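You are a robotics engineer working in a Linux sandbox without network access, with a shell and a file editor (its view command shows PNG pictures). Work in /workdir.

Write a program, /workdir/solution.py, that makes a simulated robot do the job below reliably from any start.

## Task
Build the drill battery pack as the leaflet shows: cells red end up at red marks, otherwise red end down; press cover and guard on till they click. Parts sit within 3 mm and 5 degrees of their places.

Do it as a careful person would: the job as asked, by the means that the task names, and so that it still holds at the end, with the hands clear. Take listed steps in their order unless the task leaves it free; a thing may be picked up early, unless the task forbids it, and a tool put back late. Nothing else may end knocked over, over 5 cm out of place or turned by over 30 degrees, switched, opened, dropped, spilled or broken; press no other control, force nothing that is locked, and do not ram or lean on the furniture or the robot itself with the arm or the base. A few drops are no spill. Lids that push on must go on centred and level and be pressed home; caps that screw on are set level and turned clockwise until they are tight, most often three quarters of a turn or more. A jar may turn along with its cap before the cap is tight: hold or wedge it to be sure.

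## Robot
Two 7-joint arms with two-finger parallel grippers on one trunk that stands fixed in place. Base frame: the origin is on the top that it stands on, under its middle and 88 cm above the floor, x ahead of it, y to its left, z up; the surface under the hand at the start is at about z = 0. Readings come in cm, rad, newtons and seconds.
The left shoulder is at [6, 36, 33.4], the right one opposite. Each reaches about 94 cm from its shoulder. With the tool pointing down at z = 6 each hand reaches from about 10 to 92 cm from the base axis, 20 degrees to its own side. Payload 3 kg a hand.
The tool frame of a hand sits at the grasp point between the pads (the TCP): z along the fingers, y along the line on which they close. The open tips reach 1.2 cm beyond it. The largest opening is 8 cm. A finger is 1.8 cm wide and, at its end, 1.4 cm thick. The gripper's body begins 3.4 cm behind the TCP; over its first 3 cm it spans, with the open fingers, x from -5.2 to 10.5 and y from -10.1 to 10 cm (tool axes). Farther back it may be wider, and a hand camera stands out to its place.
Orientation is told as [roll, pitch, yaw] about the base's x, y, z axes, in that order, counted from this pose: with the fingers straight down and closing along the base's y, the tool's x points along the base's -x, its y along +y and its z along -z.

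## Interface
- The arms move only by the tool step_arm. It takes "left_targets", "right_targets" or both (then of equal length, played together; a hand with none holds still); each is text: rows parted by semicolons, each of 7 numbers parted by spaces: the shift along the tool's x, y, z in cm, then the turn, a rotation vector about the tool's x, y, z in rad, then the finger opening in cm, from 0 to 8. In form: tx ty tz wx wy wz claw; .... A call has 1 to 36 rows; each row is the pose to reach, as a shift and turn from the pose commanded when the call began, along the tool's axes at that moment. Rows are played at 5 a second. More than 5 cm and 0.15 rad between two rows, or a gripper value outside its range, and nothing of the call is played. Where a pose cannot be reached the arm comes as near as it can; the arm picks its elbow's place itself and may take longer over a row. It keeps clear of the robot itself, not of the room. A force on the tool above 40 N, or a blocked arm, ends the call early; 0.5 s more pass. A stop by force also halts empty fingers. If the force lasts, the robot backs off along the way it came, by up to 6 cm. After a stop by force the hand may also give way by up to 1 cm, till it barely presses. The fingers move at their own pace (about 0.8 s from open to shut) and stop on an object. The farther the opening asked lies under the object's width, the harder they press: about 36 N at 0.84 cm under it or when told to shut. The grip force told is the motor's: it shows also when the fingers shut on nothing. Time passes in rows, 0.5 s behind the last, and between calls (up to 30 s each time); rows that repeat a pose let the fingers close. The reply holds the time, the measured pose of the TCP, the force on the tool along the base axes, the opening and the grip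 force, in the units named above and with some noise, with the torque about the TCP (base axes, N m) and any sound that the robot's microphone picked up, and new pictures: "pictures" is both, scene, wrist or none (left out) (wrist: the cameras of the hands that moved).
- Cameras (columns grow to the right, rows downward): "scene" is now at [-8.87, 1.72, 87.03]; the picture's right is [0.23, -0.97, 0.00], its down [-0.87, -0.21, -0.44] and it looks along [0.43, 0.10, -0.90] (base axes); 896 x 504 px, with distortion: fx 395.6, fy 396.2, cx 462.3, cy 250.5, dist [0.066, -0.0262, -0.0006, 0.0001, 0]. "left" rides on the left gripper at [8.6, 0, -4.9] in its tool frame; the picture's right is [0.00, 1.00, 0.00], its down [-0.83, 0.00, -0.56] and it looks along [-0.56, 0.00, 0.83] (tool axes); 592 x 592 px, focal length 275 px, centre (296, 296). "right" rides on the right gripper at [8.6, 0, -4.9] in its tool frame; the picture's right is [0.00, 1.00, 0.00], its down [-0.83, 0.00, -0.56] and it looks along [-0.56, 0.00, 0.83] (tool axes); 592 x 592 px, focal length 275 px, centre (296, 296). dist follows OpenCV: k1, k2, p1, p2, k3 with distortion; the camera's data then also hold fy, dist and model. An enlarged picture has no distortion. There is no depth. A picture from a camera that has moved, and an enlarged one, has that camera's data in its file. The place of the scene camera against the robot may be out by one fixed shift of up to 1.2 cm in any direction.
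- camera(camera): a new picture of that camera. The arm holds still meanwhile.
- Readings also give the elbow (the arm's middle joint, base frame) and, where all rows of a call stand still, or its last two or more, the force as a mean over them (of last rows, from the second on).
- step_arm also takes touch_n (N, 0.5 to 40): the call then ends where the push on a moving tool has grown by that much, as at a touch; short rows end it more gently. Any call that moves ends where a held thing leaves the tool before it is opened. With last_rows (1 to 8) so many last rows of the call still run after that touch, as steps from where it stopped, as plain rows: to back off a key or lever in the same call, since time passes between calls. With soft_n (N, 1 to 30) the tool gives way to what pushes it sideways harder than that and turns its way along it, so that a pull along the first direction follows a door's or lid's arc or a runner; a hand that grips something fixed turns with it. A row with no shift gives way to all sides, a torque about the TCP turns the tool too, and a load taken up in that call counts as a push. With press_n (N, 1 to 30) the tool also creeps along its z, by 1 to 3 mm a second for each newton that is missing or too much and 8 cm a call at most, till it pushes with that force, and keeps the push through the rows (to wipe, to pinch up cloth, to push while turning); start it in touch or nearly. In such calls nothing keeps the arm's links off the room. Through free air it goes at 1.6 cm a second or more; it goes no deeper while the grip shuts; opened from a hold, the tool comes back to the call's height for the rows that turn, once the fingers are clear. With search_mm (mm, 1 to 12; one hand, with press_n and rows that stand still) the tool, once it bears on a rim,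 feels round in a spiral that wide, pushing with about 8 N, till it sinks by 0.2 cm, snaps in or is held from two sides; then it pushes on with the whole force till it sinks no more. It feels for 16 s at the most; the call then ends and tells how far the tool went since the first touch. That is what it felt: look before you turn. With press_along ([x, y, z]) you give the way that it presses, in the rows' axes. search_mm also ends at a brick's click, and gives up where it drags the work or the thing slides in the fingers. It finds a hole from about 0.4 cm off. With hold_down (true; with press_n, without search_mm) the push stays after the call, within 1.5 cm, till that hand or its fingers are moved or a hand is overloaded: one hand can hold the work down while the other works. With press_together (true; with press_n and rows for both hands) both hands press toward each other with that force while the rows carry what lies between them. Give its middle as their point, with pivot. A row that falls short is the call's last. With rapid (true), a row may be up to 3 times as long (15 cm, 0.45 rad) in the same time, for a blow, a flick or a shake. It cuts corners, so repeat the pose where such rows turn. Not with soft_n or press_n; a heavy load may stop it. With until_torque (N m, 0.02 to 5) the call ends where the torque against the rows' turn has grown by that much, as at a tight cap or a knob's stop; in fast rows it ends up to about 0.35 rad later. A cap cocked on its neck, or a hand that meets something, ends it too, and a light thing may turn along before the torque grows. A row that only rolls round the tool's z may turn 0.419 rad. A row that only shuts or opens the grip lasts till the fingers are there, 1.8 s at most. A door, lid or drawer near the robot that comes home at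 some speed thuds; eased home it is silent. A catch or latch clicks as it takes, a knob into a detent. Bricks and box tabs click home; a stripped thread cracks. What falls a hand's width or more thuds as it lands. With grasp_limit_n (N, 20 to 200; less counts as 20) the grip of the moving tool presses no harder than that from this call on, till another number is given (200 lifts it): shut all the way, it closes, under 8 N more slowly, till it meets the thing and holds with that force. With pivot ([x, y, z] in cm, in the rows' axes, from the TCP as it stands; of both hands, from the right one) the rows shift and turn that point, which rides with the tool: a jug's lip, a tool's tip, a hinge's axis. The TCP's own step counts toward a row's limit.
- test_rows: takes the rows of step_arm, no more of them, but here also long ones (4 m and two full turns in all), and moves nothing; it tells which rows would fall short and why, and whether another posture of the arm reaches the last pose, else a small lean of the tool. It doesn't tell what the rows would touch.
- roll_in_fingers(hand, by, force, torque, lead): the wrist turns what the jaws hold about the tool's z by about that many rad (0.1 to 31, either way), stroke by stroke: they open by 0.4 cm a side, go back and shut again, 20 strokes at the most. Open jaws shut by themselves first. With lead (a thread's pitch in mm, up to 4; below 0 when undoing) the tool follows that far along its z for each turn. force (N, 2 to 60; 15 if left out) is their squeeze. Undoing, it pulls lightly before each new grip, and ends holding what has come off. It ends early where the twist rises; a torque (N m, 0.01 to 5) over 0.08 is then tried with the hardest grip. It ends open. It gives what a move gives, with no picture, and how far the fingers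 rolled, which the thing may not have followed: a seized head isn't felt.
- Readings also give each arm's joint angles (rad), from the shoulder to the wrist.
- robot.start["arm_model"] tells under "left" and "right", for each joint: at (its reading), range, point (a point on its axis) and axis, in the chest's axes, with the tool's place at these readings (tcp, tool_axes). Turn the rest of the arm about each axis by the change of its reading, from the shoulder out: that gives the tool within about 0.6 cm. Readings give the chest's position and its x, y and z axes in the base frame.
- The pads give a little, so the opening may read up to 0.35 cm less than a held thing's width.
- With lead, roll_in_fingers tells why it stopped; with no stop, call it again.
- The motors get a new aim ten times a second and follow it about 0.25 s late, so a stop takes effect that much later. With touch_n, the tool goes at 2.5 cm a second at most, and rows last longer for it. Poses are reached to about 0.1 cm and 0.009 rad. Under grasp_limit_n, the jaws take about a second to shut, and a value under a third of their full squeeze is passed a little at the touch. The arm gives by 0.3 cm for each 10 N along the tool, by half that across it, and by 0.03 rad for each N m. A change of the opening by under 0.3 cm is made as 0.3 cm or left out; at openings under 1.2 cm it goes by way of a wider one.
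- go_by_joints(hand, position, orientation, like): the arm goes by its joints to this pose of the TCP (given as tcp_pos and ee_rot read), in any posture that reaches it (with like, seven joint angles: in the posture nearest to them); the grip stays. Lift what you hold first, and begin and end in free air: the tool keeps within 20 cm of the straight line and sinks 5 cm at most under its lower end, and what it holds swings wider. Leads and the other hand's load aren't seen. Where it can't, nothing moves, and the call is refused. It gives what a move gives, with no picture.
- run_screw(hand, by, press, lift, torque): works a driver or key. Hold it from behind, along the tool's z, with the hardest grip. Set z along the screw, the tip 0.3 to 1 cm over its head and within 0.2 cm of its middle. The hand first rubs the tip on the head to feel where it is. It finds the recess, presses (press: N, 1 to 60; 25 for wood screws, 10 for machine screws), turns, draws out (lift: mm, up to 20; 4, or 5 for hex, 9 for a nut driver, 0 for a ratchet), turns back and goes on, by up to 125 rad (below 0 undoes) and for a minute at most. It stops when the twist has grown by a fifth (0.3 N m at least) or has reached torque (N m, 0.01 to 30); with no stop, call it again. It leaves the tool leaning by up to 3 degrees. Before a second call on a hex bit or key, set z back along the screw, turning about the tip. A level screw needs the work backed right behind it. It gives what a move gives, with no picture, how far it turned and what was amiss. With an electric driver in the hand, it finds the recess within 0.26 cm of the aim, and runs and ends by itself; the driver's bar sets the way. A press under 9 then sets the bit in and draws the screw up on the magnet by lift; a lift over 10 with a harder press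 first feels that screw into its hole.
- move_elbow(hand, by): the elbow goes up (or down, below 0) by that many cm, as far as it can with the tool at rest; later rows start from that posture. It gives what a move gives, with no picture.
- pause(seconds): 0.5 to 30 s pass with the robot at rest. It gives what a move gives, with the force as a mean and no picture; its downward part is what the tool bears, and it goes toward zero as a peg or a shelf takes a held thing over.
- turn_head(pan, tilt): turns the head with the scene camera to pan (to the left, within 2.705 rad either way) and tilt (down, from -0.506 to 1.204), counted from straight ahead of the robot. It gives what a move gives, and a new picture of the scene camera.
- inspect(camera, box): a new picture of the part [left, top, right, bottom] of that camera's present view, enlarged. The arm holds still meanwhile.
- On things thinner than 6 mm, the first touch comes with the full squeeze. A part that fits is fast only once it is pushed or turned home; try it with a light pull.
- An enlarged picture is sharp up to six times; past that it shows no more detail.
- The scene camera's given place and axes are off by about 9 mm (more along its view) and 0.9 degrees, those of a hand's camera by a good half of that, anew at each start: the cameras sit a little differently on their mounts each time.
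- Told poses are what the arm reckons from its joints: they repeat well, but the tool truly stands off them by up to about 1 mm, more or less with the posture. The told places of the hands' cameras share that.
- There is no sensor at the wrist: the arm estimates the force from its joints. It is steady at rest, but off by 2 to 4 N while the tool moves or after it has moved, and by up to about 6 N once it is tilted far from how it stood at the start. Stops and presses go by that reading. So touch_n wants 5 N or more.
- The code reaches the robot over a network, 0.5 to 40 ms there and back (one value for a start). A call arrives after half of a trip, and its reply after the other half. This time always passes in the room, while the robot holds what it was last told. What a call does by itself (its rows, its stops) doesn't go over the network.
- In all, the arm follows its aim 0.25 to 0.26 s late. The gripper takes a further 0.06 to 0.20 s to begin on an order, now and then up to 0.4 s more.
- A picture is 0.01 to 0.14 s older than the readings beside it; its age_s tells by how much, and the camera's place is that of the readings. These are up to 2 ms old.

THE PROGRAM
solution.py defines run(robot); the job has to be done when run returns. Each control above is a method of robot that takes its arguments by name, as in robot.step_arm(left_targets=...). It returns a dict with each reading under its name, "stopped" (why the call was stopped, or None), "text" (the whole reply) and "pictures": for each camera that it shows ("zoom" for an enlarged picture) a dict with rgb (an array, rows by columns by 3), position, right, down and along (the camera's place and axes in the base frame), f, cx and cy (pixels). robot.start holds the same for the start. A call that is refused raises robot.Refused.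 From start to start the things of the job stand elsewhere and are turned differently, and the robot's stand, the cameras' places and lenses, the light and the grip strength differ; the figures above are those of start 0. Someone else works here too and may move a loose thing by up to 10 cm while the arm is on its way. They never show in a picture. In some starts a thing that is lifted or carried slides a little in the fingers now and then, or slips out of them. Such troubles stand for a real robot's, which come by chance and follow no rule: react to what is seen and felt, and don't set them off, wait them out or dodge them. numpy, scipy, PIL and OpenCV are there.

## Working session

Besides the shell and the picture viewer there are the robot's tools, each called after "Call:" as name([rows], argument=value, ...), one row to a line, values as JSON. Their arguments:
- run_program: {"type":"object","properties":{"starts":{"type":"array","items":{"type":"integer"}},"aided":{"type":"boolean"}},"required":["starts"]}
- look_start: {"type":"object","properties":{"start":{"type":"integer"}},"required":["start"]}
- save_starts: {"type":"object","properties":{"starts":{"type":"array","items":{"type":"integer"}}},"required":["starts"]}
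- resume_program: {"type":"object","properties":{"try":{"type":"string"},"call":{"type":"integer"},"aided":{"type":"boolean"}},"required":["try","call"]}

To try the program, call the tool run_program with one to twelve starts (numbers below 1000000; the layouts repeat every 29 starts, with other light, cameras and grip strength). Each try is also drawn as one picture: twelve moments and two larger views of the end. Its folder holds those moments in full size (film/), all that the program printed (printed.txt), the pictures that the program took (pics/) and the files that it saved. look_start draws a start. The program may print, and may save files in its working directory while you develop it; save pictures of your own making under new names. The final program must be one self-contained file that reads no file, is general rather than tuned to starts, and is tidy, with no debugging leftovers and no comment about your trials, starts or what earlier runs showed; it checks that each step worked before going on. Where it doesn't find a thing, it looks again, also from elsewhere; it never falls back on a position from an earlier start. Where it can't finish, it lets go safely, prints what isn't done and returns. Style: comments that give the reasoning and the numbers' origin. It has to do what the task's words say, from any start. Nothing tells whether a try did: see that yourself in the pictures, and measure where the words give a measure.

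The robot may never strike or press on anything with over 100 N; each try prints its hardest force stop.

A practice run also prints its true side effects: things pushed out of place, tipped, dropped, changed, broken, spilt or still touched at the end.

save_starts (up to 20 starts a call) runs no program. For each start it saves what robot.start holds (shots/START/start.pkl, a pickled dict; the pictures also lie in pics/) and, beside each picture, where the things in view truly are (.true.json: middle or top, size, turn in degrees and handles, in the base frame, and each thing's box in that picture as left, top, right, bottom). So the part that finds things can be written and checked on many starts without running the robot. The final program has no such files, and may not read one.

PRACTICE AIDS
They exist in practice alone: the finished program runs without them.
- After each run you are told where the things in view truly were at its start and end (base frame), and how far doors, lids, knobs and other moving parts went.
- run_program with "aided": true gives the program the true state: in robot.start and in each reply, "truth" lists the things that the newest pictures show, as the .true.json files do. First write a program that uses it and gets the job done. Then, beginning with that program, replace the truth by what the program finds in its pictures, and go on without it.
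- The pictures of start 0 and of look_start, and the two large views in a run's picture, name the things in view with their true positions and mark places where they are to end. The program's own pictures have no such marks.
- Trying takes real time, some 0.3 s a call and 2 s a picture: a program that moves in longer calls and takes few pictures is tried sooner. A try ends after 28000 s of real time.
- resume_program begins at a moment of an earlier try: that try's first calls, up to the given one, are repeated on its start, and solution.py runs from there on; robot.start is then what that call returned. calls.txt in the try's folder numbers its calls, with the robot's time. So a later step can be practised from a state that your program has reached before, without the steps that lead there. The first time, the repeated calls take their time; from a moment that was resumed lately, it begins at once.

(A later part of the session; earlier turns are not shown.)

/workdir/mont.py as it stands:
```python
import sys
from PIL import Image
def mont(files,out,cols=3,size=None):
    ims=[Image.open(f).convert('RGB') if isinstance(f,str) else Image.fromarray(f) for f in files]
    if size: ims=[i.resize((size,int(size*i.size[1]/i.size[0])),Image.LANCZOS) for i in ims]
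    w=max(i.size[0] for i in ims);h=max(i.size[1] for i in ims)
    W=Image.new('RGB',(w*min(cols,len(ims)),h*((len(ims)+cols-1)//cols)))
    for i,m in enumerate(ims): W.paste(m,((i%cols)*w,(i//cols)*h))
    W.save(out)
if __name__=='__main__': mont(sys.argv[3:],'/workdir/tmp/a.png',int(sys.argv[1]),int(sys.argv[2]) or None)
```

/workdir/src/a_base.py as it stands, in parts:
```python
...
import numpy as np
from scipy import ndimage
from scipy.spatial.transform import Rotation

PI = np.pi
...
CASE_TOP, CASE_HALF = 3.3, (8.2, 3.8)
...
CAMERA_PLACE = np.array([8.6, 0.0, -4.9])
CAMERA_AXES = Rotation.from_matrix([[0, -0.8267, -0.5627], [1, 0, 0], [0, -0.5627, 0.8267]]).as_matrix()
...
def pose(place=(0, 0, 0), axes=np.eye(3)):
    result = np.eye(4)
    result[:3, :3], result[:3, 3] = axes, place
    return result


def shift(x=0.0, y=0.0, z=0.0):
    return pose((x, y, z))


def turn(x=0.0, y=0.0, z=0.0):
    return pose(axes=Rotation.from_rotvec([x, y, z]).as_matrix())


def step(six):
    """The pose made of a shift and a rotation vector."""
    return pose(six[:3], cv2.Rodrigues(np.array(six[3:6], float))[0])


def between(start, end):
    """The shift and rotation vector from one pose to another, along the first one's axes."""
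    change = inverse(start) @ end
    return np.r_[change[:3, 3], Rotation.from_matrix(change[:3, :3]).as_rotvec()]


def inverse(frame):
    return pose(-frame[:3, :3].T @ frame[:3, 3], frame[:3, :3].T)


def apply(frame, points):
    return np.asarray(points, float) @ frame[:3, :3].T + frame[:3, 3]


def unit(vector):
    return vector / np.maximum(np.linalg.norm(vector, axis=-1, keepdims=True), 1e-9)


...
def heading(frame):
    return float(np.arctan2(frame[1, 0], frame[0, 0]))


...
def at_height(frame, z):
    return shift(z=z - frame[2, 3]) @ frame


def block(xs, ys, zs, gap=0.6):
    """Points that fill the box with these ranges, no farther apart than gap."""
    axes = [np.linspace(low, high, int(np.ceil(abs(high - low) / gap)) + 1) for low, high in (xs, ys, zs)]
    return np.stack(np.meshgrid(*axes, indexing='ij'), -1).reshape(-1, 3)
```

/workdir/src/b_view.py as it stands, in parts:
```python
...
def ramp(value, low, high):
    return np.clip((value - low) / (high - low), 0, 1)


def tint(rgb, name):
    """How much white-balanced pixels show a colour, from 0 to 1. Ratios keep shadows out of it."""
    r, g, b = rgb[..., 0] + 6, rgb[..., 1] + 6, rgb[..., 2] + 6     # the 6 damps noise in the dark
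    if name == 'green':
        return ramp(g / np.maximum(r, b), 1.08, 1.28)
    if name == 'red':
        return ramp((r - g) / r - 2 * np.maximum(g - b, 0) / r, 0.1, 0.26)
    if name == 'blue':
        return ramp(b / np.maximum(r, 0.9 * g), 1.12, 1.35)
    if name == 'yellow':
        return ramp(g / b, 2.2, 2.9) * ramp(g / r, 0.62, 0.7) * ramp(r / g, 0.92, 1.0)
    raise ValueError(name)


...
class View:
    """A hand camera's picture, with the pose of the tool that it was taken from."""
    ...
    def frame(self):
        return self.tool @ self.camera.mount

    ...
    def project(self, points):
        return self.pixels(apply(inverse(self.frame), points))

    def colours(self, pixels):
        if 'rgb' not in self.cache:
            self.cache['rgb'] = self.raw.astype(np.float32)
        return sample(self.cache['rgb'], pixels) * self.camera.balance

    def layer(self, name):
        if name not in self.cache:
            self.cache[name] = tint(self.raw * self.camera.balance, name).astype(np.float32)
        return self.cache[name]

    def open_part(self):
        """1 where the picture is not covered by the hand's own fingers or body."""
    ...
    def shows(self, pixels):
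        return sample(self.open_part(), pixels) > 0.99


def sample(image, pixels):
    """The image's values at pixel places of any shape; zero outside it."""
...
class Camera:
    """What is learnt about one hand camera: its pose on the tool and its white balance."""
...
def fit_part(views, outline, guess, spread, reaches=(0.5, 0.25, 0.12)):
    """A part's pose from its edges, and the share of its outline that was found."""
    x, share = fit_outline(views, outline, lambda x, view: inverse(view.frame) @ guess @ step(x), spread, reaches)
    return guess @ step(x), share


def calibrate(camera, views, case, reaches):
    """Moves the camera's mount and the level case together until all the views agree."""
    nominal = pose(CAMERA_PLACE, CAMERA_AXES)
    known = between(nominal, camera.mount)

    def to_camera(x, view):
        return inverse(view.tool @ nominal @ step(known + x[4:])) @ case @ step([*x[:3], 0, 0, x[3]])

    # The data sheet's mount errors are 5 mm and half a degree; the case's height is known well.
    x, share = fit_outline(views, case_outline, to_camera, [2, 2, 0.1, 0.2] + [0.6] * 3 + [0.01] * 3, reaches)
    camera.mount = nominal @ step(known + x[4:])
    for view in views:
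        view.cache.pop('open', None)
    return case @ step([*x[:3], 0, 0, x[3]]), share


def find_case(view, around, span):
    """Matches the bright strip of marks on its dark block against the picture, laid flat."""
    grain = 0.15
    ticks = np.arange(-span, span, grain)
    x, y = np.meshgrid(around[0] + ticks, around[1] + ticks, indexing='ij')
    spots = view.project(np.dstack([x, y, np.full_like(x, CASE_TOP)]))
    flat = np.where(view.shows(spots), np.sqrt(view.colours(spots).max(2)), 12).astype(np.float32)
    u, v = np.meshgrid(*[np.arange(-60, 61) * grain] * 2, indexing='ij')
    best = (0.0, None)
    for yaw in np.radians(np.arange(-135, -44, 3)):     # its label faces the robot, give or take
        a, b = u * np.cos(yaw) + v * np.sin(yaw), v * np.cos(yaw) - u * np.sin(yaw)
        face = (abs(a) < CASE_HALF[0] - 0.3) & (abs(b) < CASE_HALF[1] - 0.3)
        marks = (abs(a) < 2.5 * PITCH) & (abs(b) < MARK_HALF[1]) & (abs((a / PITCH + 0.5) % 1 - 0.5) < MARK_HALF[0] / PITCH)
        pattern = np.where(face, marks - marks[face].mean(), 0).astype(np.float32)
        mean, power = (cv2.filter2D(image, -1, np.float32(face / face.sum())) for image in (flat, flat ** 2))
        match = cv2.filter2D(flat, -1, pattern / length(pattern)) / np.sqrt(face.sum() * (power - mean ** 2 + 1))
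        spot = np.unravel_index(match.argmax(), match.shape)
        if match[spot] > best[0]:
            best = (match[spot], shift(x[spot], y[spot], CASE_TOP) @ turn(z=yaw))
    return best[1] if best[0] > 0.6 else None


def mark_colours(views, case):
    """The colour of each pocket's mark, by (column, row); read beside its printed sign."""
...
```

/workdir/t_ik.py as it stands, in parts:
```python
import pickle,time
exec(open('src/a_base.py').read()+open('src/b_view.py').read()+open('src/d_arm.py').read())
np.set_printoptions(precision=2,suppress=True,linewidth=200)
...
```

View /workdir/tmp/a.png

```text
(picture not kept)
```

```bash
cd /workdir && cat runs/013_start8/calls.txt | head -14; cat runs/013_start8/pics/*_zoom.json | head -c 1500; echo; cat > sv.py <<'EOF'
import pickle,glob,sys,time,os
exec(''.join(open(f).read() for f in sorted(glob.glob('/workdir/src/[a-e]_*.py'))))
from mont import mont
np.set_printoptions(precision=3,suppress=True,linewidth=200)
NOM=pose(CAMERA_PLACE,CAMERA_AXES)
def surveys():
    out={}
    for f in sorted(glob.glob('/workdir/runs/*/survey.pkl')):
        if int(f.split('/')[-2][:3])>=13: out[int(f.split('start')[-1].split('/')[0])]=f
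    return out
def load(k):
    d=pickle.load(open(surveys()[k],'rb')); out={}
    for side,e in d.items():
        cam=Camera(); cam.mount=e['mount']
        out[side]=dict(cam=cam,case=e['case'],**{n:[View(*v,cam) for v in e[n]] for n in ('cal','views','first')})
    return out
def draw(v,outline,frame,k=2,col=(0,255,255),im=None):
    if im is None: im=cv2.resize(v.raw,None,fx=k,fy=k,interpolation=cv2.INTER_CUBIC)
    for p,_,_ in outline(apply(inverse(frame),v.frame[:3,3])):
        for u in (v.project(apply(frame,p))+.5)*k:
            if abs(u).max()<1e4: cv2.circle(im,(int(u[0]),int(u[1])),1,col,-1)
    return im
EOF
python3 - <<'EOF'
from sv import *
import json
for k in (8,26):
    S=load(k)
    for side in S:
        e=S[side]; cam=e['cam']; cam.mount=NOM.copy()
        print(k,side)
        for v in e['cal']:
            c=find_case(v,e['case'][:2,3],10)
            if c is None: print('  none'); continue
            p,sh=fit_part([v],case_outline,c,[1,1,1,.1,.1,.1],(.5,.25,.12,.08))
            print('  ',c[:2,3],p[:3,3],'%.4f'%heading(p),p[:2,2],'%.2f'%sh)
for f in sorted(glob.glob('/workdir/runs/013_start8/pics/*zoom.json')):
    j=json.load(open(f)); print({k:j[k] for k in j if k in('age_s','position','time_s')})
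EOF
```

```text
1 1.4 s go_by_joints
2 3.5 s go_by_joints
3 3.5 s camera
4 5.9 s go_by_joints
5 5.9 s inspect
6 8.1 s go_by_joints
7 8.2 s inspect
8 11.1 s go_by_joints
9 11.1 s inspect
10 13.2 s go_by_joints
11 13.3 s camera
12 15.0 s go_by_joints
13 15.0 s camera
14 16.5 s go_by_joints
{"position": [29.6, 0.82, 22.26], "right": [0.0023, 1.0, 0.0025], "down": [1.0, -0.0023, -0.0038], "along": [-0.0038, 0.0026, -1.0], "f": 597.6, "cx": 74.0, "cy": 356.9, "age_s": 0.022}{"position": [31.6, -0.26, 20.7], "right": [-1.0, -0.0007, -0.0001], "down": [-0.0006, 0.8286, 0.5598], "along": [-0.0003, 0.5598, -0.8286], "f": 593.3, "cx": 134.0, "cy": 475.3, "age_s": 0.046}{"position": [35.74, 7.91, 20.68], "right": [0.0006, -1.0, -0.0015], "down": [-0.8286, -0.0014, 0.5597], "along": [-0.5597, 0.0009, -0.8286], "f": 508.0, "cx": 305.2, "cy": 405.1, "age_s": 0.015}{"position": [31.69, 2.98, 25.56], "right": [0.0041, 1.0, -0.0017], "down": [0.9953, -0.0039, 0.0969], "along": [0.0969, -0.0021, -0.9953], "f": 655.5, "cx": 136.1, "cy": 470.3, "age_s": 0.025}{"position": [33.93, 10.56, 24.98], "right": [1.0, -0.0049, -0.0001], "down": [-0.004, -0.8265, 0.563], "along": [-0.0028, -0.563, -0.8265], "f": 495.6, "cx": 496.3, "cy": 534.2, "age_s": 0.046}{"position": [43.48, 4.93, 24.98], "right": [0.0004, -1.0, 0.001], "down": [-0.8267, 0.0002, 0.5626], "along": [-0.5625, -0.001, -0.8267], "f": 732.3, "cx": 400.0, "cy": 277.3, "age_s": 0.016}
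8 right
   [27.846  8.052] [27.77   7.98   3.421] -1.5740 [-0.019 -0.01 ] 0.92
   [27.696  8.052] [27.686  7.914  3.647] -1.5759 [-0.014 -0.001] 0.99
   [27.846  7.752] [27.893  7.706  3.507] -1.5738 [ 0.001 -0.012] 1.00
   [27.996  8.052] [28.069  8.099  3.501] -1.5740 [0.011 0.003] 0.98
8 left
   [28.195  7.947] [28.224  8.017  3.855] -1.5773 [-0.001 -0.004] 0.99
   [28.195  8.097] [28.275  8.014  3.793] -1.5773 [-0.004  0.004] 0.99
   [27.595  7.797] [27.831  7.933  3.93 ] -1.5786 [-0.003  0.001] 0.99
   [27.145  8.247] [27.734  8.106  3.979] -1.5790 [-0.    -0.001] 0.99
26 right
   [28.418 12.213] [28.446 12.382  2.575] -1.5642 [-0.016  0.003] 0.91
   [28.268 12.063] [28.146 12.471  2.358] -1.5644 [-0.004 -0.001] 1.00
   [28.418 13.563] [28.317 13.797  2.744] -1.5648 [-0.006  0.001] 1.00
   [27.218 13.413] [26.984 13.488  2.752] -1.5642 [-0.003 -0.   ] 0.97
26 left
   [28.182 13.486] [28.154 13.53   3.508] -1.5691 [-0.009 -0.017] 0.94
   [28.032 13.636] [28.129 13.497  3.558] -1.5720 [-0.013 -0.004] 0.97
   [28.332 12.736] [28.344 12.758  3.548] -1.5675 [-0.015  0.009] 0.95
   [27.282 12.436] [27.599 12.38   3.667] -1.5681 [0.004 0.01 ] 0.97
{'position': [29.6, 0.82, 22.26], 'age_s': 0.022}
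{'position': [31.6, -0.26, 20.7], 'age_s': 0.046}
{'position': [35.74, 7.91, 20.68], 'age_s': 0.015}
{'position': [31.69, 2.98, 25.56], 'age_s': 0.025}
{'position': [33.93, 10.56, 24.98], 'age_s': 0.046}
{'position': [43.48, 4.93, 24.98], 'age_s': 0.016}
```

```bash
cd /workdir && python3 - <<'EOF'
s=open('src/b_view.py').read()
a=s.index('def calibrate('); b=s.index('def find_case(')
new='''def calibrate(camera, sightings):
    """Sets the camera's mount so that the sightings (view, case's pose in the camera's frame) agree.

    Returns the level case's pose and the largest disagreement that is left, in cm.
    """
    nominal = pose(CAMERA_PLACE, CAMERA_AXES)
    first = sightings[0][0].tool @ nominal @ sightings[0][1]
    guess = shift(*first[:2, 3], CASE_TOP) @ turn(z=heading(first))
    spots = block((-6, 6), (-3, 3), (0, 0), 6)

    def misses(x):
        case, mount = guess @ step([*x[:3], 0, 0, x[3]]), nominal @ step(x[4:])
        return np.array([np.cross(unit(apply(seen, spots)), apply(inverse(view.tool @ mount) @ case, spots))
                         for view, seen in sightings])

    # The data sheet's mount errors are 5 mm and half a degree; the case's height is known well.
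    spread = np.array([2, 2, 0.05, 0.2] + [0.6] * 3 + [0.01] * 3)
    x = least_squares(lambda x: np.r_[misses(x).ravel() / 0.03, x / spread], np.zeros(10), x_scale=spread).x
    camera.mount = nominal @ step(x[4:])
    for view, _ in sightings:
        view.cache.pop('open', None)
    return guess @ step([*x[:3], 0, 0, x[3]]), np.linalg.norm(misses(x), axis=2).max()


'''
s=s[:a]+new+s[b:]
open('src/b_view.py','w').write(s)
s=open('src/a_base.py').read()
s=s.replace('from scipy import ndimage\n','from scipy import ndimage\nfrom scipy.optimize import least_squares\n')
open('src/a_base.py','w').write(s)
EOF
cat > t_cal.py <<'EOF'
from sv import *
def recal(S,verbose=False):
  for side in S:
    e=S[side]; cam=e['cam']; cam.mount=NOM.copy(); si=[]; shs=[]
    for v in e['cal']:
        c=find_case(v,e['case'][:2,3],10)
        if c is None: print('  none'); continue
        p,sh=fit_part([v],case_outline,c,[1,1,1,.1,.1,.1],(.5,.25,.12,.08)); shs.append(sh)
        si.append((v,inverse(v.frame)@p))
    for name,sub in (('all',si),('close',si[1:])):
        case,err=calibrate(cam,sub)
        if verbose: print(side,name,case[:3,3],'%.4f err %.3f'%(heading(case),err),between(NOM,cam.mount),np.round(shs,2))
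    e['case']=case
if __name__=='__main__':
  for k in surveys(): print(k); recal(load(k),True)
EOF
python3 t_cal.py
```

```text
26
right all [27.81  12.979  3.31 ] -1.5670 err 0.029 [ 0.461 -0.308 -0.923  0.003  0.002  0.004] [0.91 1.   1.   0.97]
right close [27.807 12.982  3.311] -1.5667 err 0.010 [ 0.483 -0.351 -0.936  0.001  0.001  0.003] [0.91 1.   1.   0.97]
left all [27.793 12.936  3.292] -1.5686 err 0.028 [-0.456 -0.194  0.221  0.007 -0.004 -0.003] [0.94 0.97 0.95 0.97]
left close [27.775 12.936  3.296] -1.5671 err 0.014 [-0.387 -0.211  0.204  0.006 -0.007 -0.006] [0.94 0.97 0.95 0.97]
8
right all [27.796  8.003  3.273] -1.5765 err 0.024 [ 0.177  0.346  0.364  0.013 -0.005  0.001] [0.92 0.99 1.   0.98]
right close [27.8    8.     3.277] -1.5775 err 0.015 [ 0.134  0.277  0.376  0.01  -0.003  0.002] [0.92 0.99 1.   0.98]
left all [27.844  8.049  3.312] -1.5744 err 0.011 [ 0.015 -0.396  0.454  0.003  0.002 -0.003] [0.99 0.99 0.99 0.99]
left close [27.846  8.048  3.311] -1.5750 err 0.009 [-0.01  -0.398  0.457  0.003  0.003 -0.002] [0.99 0.99 0.99 0.99]
```

```bash
cd /workdir && python3 - <<'EOF'
s=open('src/b_view.py').read()
s=s.replace("""    raise ValueError(name)""","""    if name == 'dark':
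        return ramp(np.maximum(np.maximum(r, g), b), 95, 65)
    if name == 'wood':
        return ramp(r / g, 1.02, 1.08) * ramp(r / g, 1.75, 1.55) * ramp(g / b, 1.07, 1.15) * ramp(g / b, 2.5, 2.1) * ramp(r, 30, 45)
    raise ValueError(name)""")
open('src/b_view.py','w').write(s)
s=open('t_cal.py').read()
s=s.replace("(('all',si),('close',si[1:]))","(('all',si),)")
s=s.replace("    e['case']=case\n","""    e['case']=case
    col=np.array(list(mark_colours(e['cal'][1:],case).values())); white=np.median(col[col[:,1]>.6*col[:,0]],axis=0)
    cam.balance=np.float32(white.mean()/white); e['white']=white
    for v in e['cal']+e['views']+e['first']: v.cache.clear()
    if verbose: print('   white',white,'red',np.median(col[col[:,1]<.6*col[:,0]],axis=0))
def ready(k):
    f=f'/workdir/tmp/cal{k}.pkl'
    S=load(k)
    if os.path.exists(f):
        for side,(m,b,c) in pickle.load(open(f,'rb')).items(): S[side]['cam'].mount,S[side]['cam'].balance,S[side]['case']=m,b,c
    else:
        recal(S); pickle.dump({s:(e['cam'].mount,e['cam'].balance,e['case']) for s,e in S.items()},open(f,'wb'))
    wide=[v for e in S.values() for v in e['first']+e['cal'][:1]+e['views']]
    return S,wide
""")
open('t_cal.py','w').write(s)
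EOF
python3 t_cal.py; python3 - <<'EOF'
from t_cal import *
out=[]
for k,idx in((26,(1,2,3,8)),(8,(1,2,7,9))):
    S,wide=ready(k)
    for i in idx:
        v=wide[i]; out.append(np.uint8(np.clip(v.raw*v.camera.balance,0,255)))
    for i in idx:
        v=wide[i]; m=sum(v.layer(n)[...,None]*np.array(c) for n,c in(('wood',(120,120,120)),('green',(0,255,0)),('red',(255,0,0)),('blue',(0,0,255)),('yellow',(255,255,0))))
        out.append(np.uint8(np.clip(m,0,255)*v.open_part()[...,None]))
mont(out,'/workdir/tmp/a.png',4,440)
EOF
```

```text
26
right all [27.81  12.979  3.31 ] -1.5670 err 0.029 [ 0.461 -0.308 -0.923  0.003  0.002  0.004] [0.91 1.   1.   0.97]
   white [245.225 253.97  254.438] red [245.252  66.266  63.523]
left all [27.793 12.936  3.292] -1.5686 err 0.028 [-0.456 -0.194  0.221  0.007 -0.004 -0.003] [0.94 0.97 0.95 0.97]
   white [201.859 204.034 204.826] red [201.926  46.523  43.313]
8
right all [27.796  8.003  3.273] -1.5765 err 0.024 [ 0.177  0.346  0.364  0.013 -0.005  0.001] [0.92 0.99 1.   0.98]
   white [202.056 222.354 232.853] red [199.896  51.284  50.457]
left all [27.844  8.049  3.312] -1.5744 err 0.011 [ 0.015 -0.396  0.454  0.003  0.002 -0.003] [0.99 0.99 0.99 0.99]
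   white [187.303 195.522 197.734] red [186.101  43.437  39.874]
```

View /workdir/tmp/a.png

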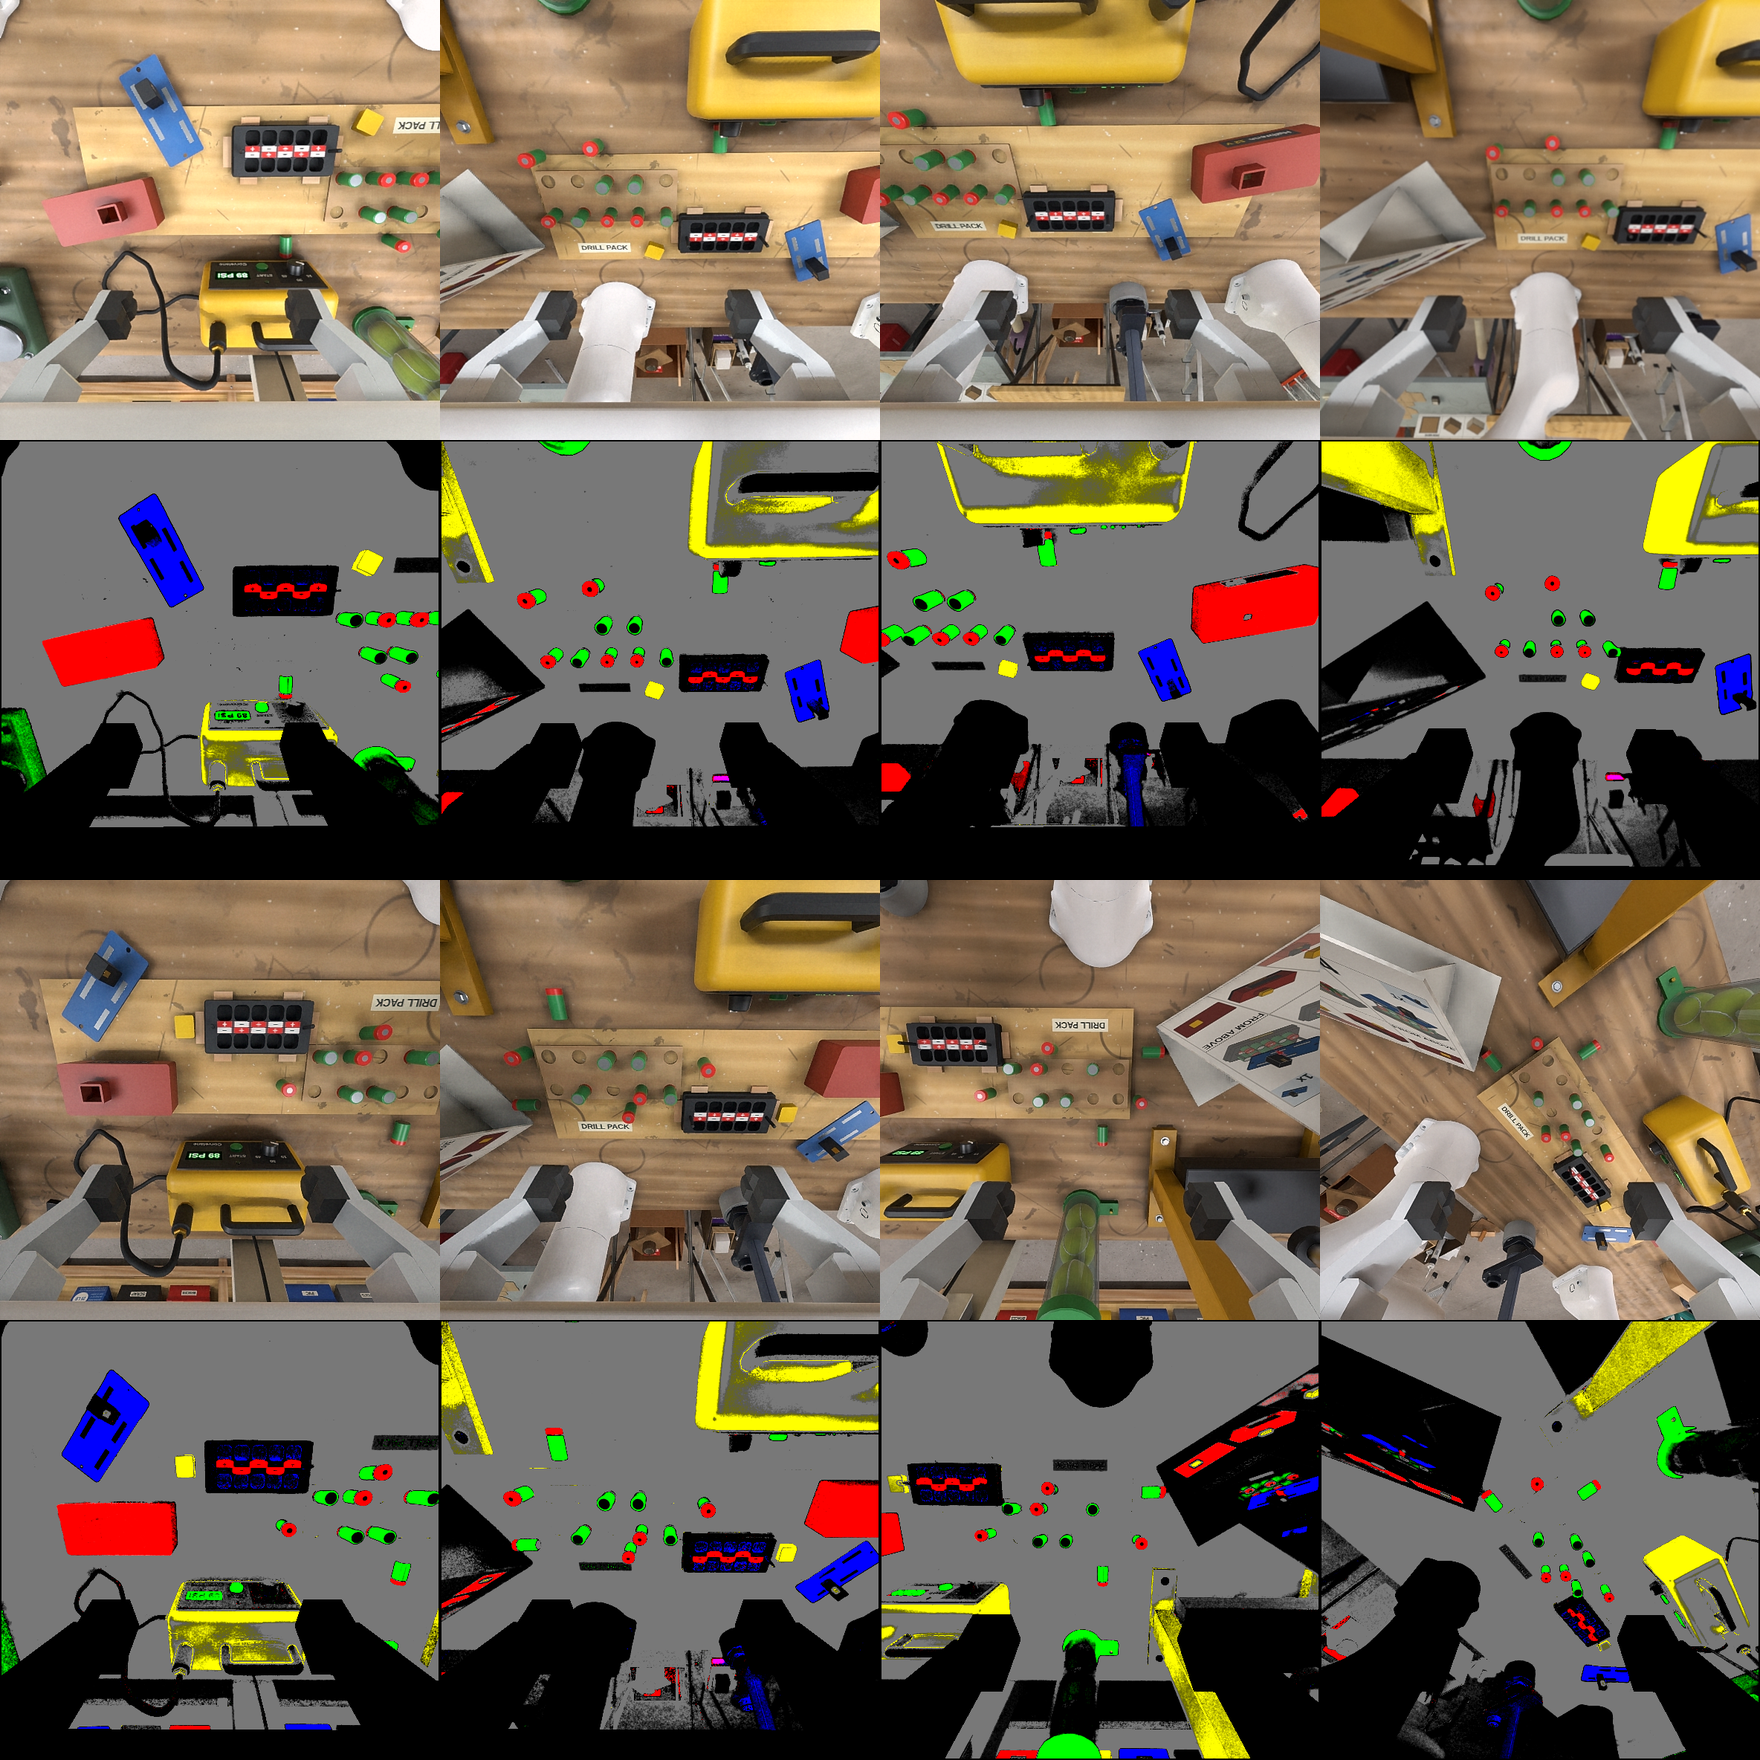

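```bash
cd /workdir && python3 - <<'EOF'
from t_cal import *
import importlib.util
print(importlib.util.find_spec('matplotlib'))
tiles=[]
for k in (26,8):
    S,wide=ready(k); cy=S['right']['case'][1,3]
    regs={'bench':(block((13,19),(cy-5,cy+15),(0,0),.3),(255,255,255)),'bench2':(block((43.6,47.5),(cy-12,cy-2),(0,0),.2),(150,150,255)),'bench3':(block((45,52),(cy+12,cy+22),(0,0),.3),(255,150,150)),'board':(block((34,42),(cy-8,cy+2),(.9,.9),.3),(0,255,0)),
      'infl':(block((49.5,52),(cy-8,cy+6),(12.5,12.5),.2),(255,255,0)),'foot':(block((49,53),(cy+39.5,cy+41.5),(2,2),.15),(255,0,255))}
    for side in S:
        im=np.zeros((450,450,3),np.uint8)
        for n,(P,c) in regs.items():
            for v in wide:
                if v.camera is not S[side]['cam']: continue
                u=v.project(P); ok=v.shows(u); C=sample(cv2.GaussianBlur(np.float32(v.raw),(0,0),1),u)[ok]*v.camera.balance+3
                x=np.log(C[:,0]/C[:,1]); y=np.log(C[:,1]/C[:,2])
                im[np.clip(449-(y+.1)*300,0,449).astype(int),np.clip((x+.1)*500,0,449).astype(int)]=c
        for t in np.arange(0,1.5,.2): cv2.putText(im,'%.1f'%t,(0,int(449-(t+.1)*300)),0,.4,(200,200,200)); cv2.putText(im,'%.1f'%t,(int((t+.1)*500),445),0,.4,(200,200,200))
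        tiles.append(im)
mont(tiles,'/workdir/tmp/a.png',4,450)
EOF
```

```text
None
```

View /workdir/tmp/a.png

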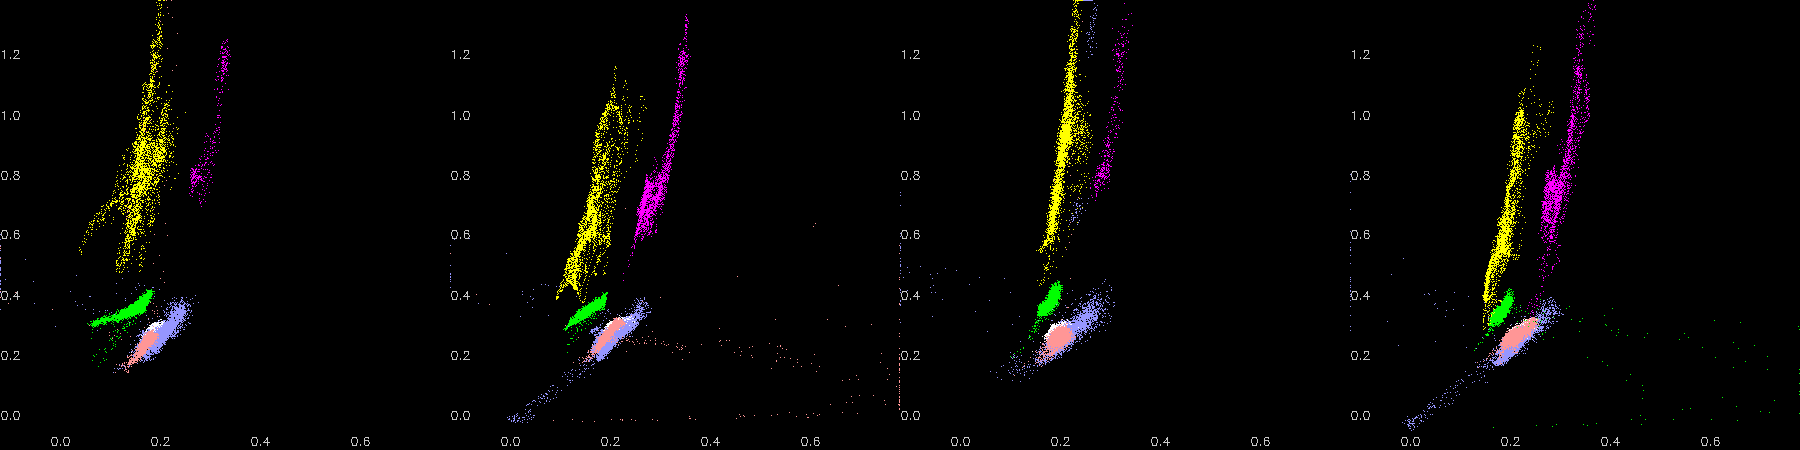

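```bash
cd /workdir && python3 - <<'EOF'
from t_cal import *
S,wide=ready(26); case=S['right']['case']
def ortho(v,z,xs,ys,g=.05):
    X,Y=np.meshgrid(np.arange(*xs,g),np.arange(*ys,g)); P=apply(at_height(case,z),np.dstack([X,Y,0*X]))
    im=np.uint8(np.clip(v.colours(v.project(P)),0,255))[::-1].copy()
    for t in range(int(xs[0]),int(xs[1])+1):
        x=int((t-xs[0])/g); cv2.line(im,(x,0),(x,8 if t%5 else 2000),(0,0,255),1)
        if t%5==0: cv2.putText(im,str(t),(x+2,20),0,.5,(0,0,0))
    for t in range(int(ys[0]),int(ys[1])+1):
        y=len(im)-int((t-ys[0])/g); cv2.line(im,(0,y),(8 if t%5 else 2000,y),(0,0,255),1)
        if t%5==0: cv2.putText(im,str(t),(10,y),0,.5,(0,0,0))
    return im
L=S['left']; R=S['right']
a=ortho(L['views'][0],1.6,(-40,12),(-9,17),.03*1); b=ortho(L['cal'][0],1.6,(-40,12),(-9,17),.03)
cv2.imwrite('tmp/a.png',np.r_[a,b][...,::-1])
EOF
```

```text
(no output)
```

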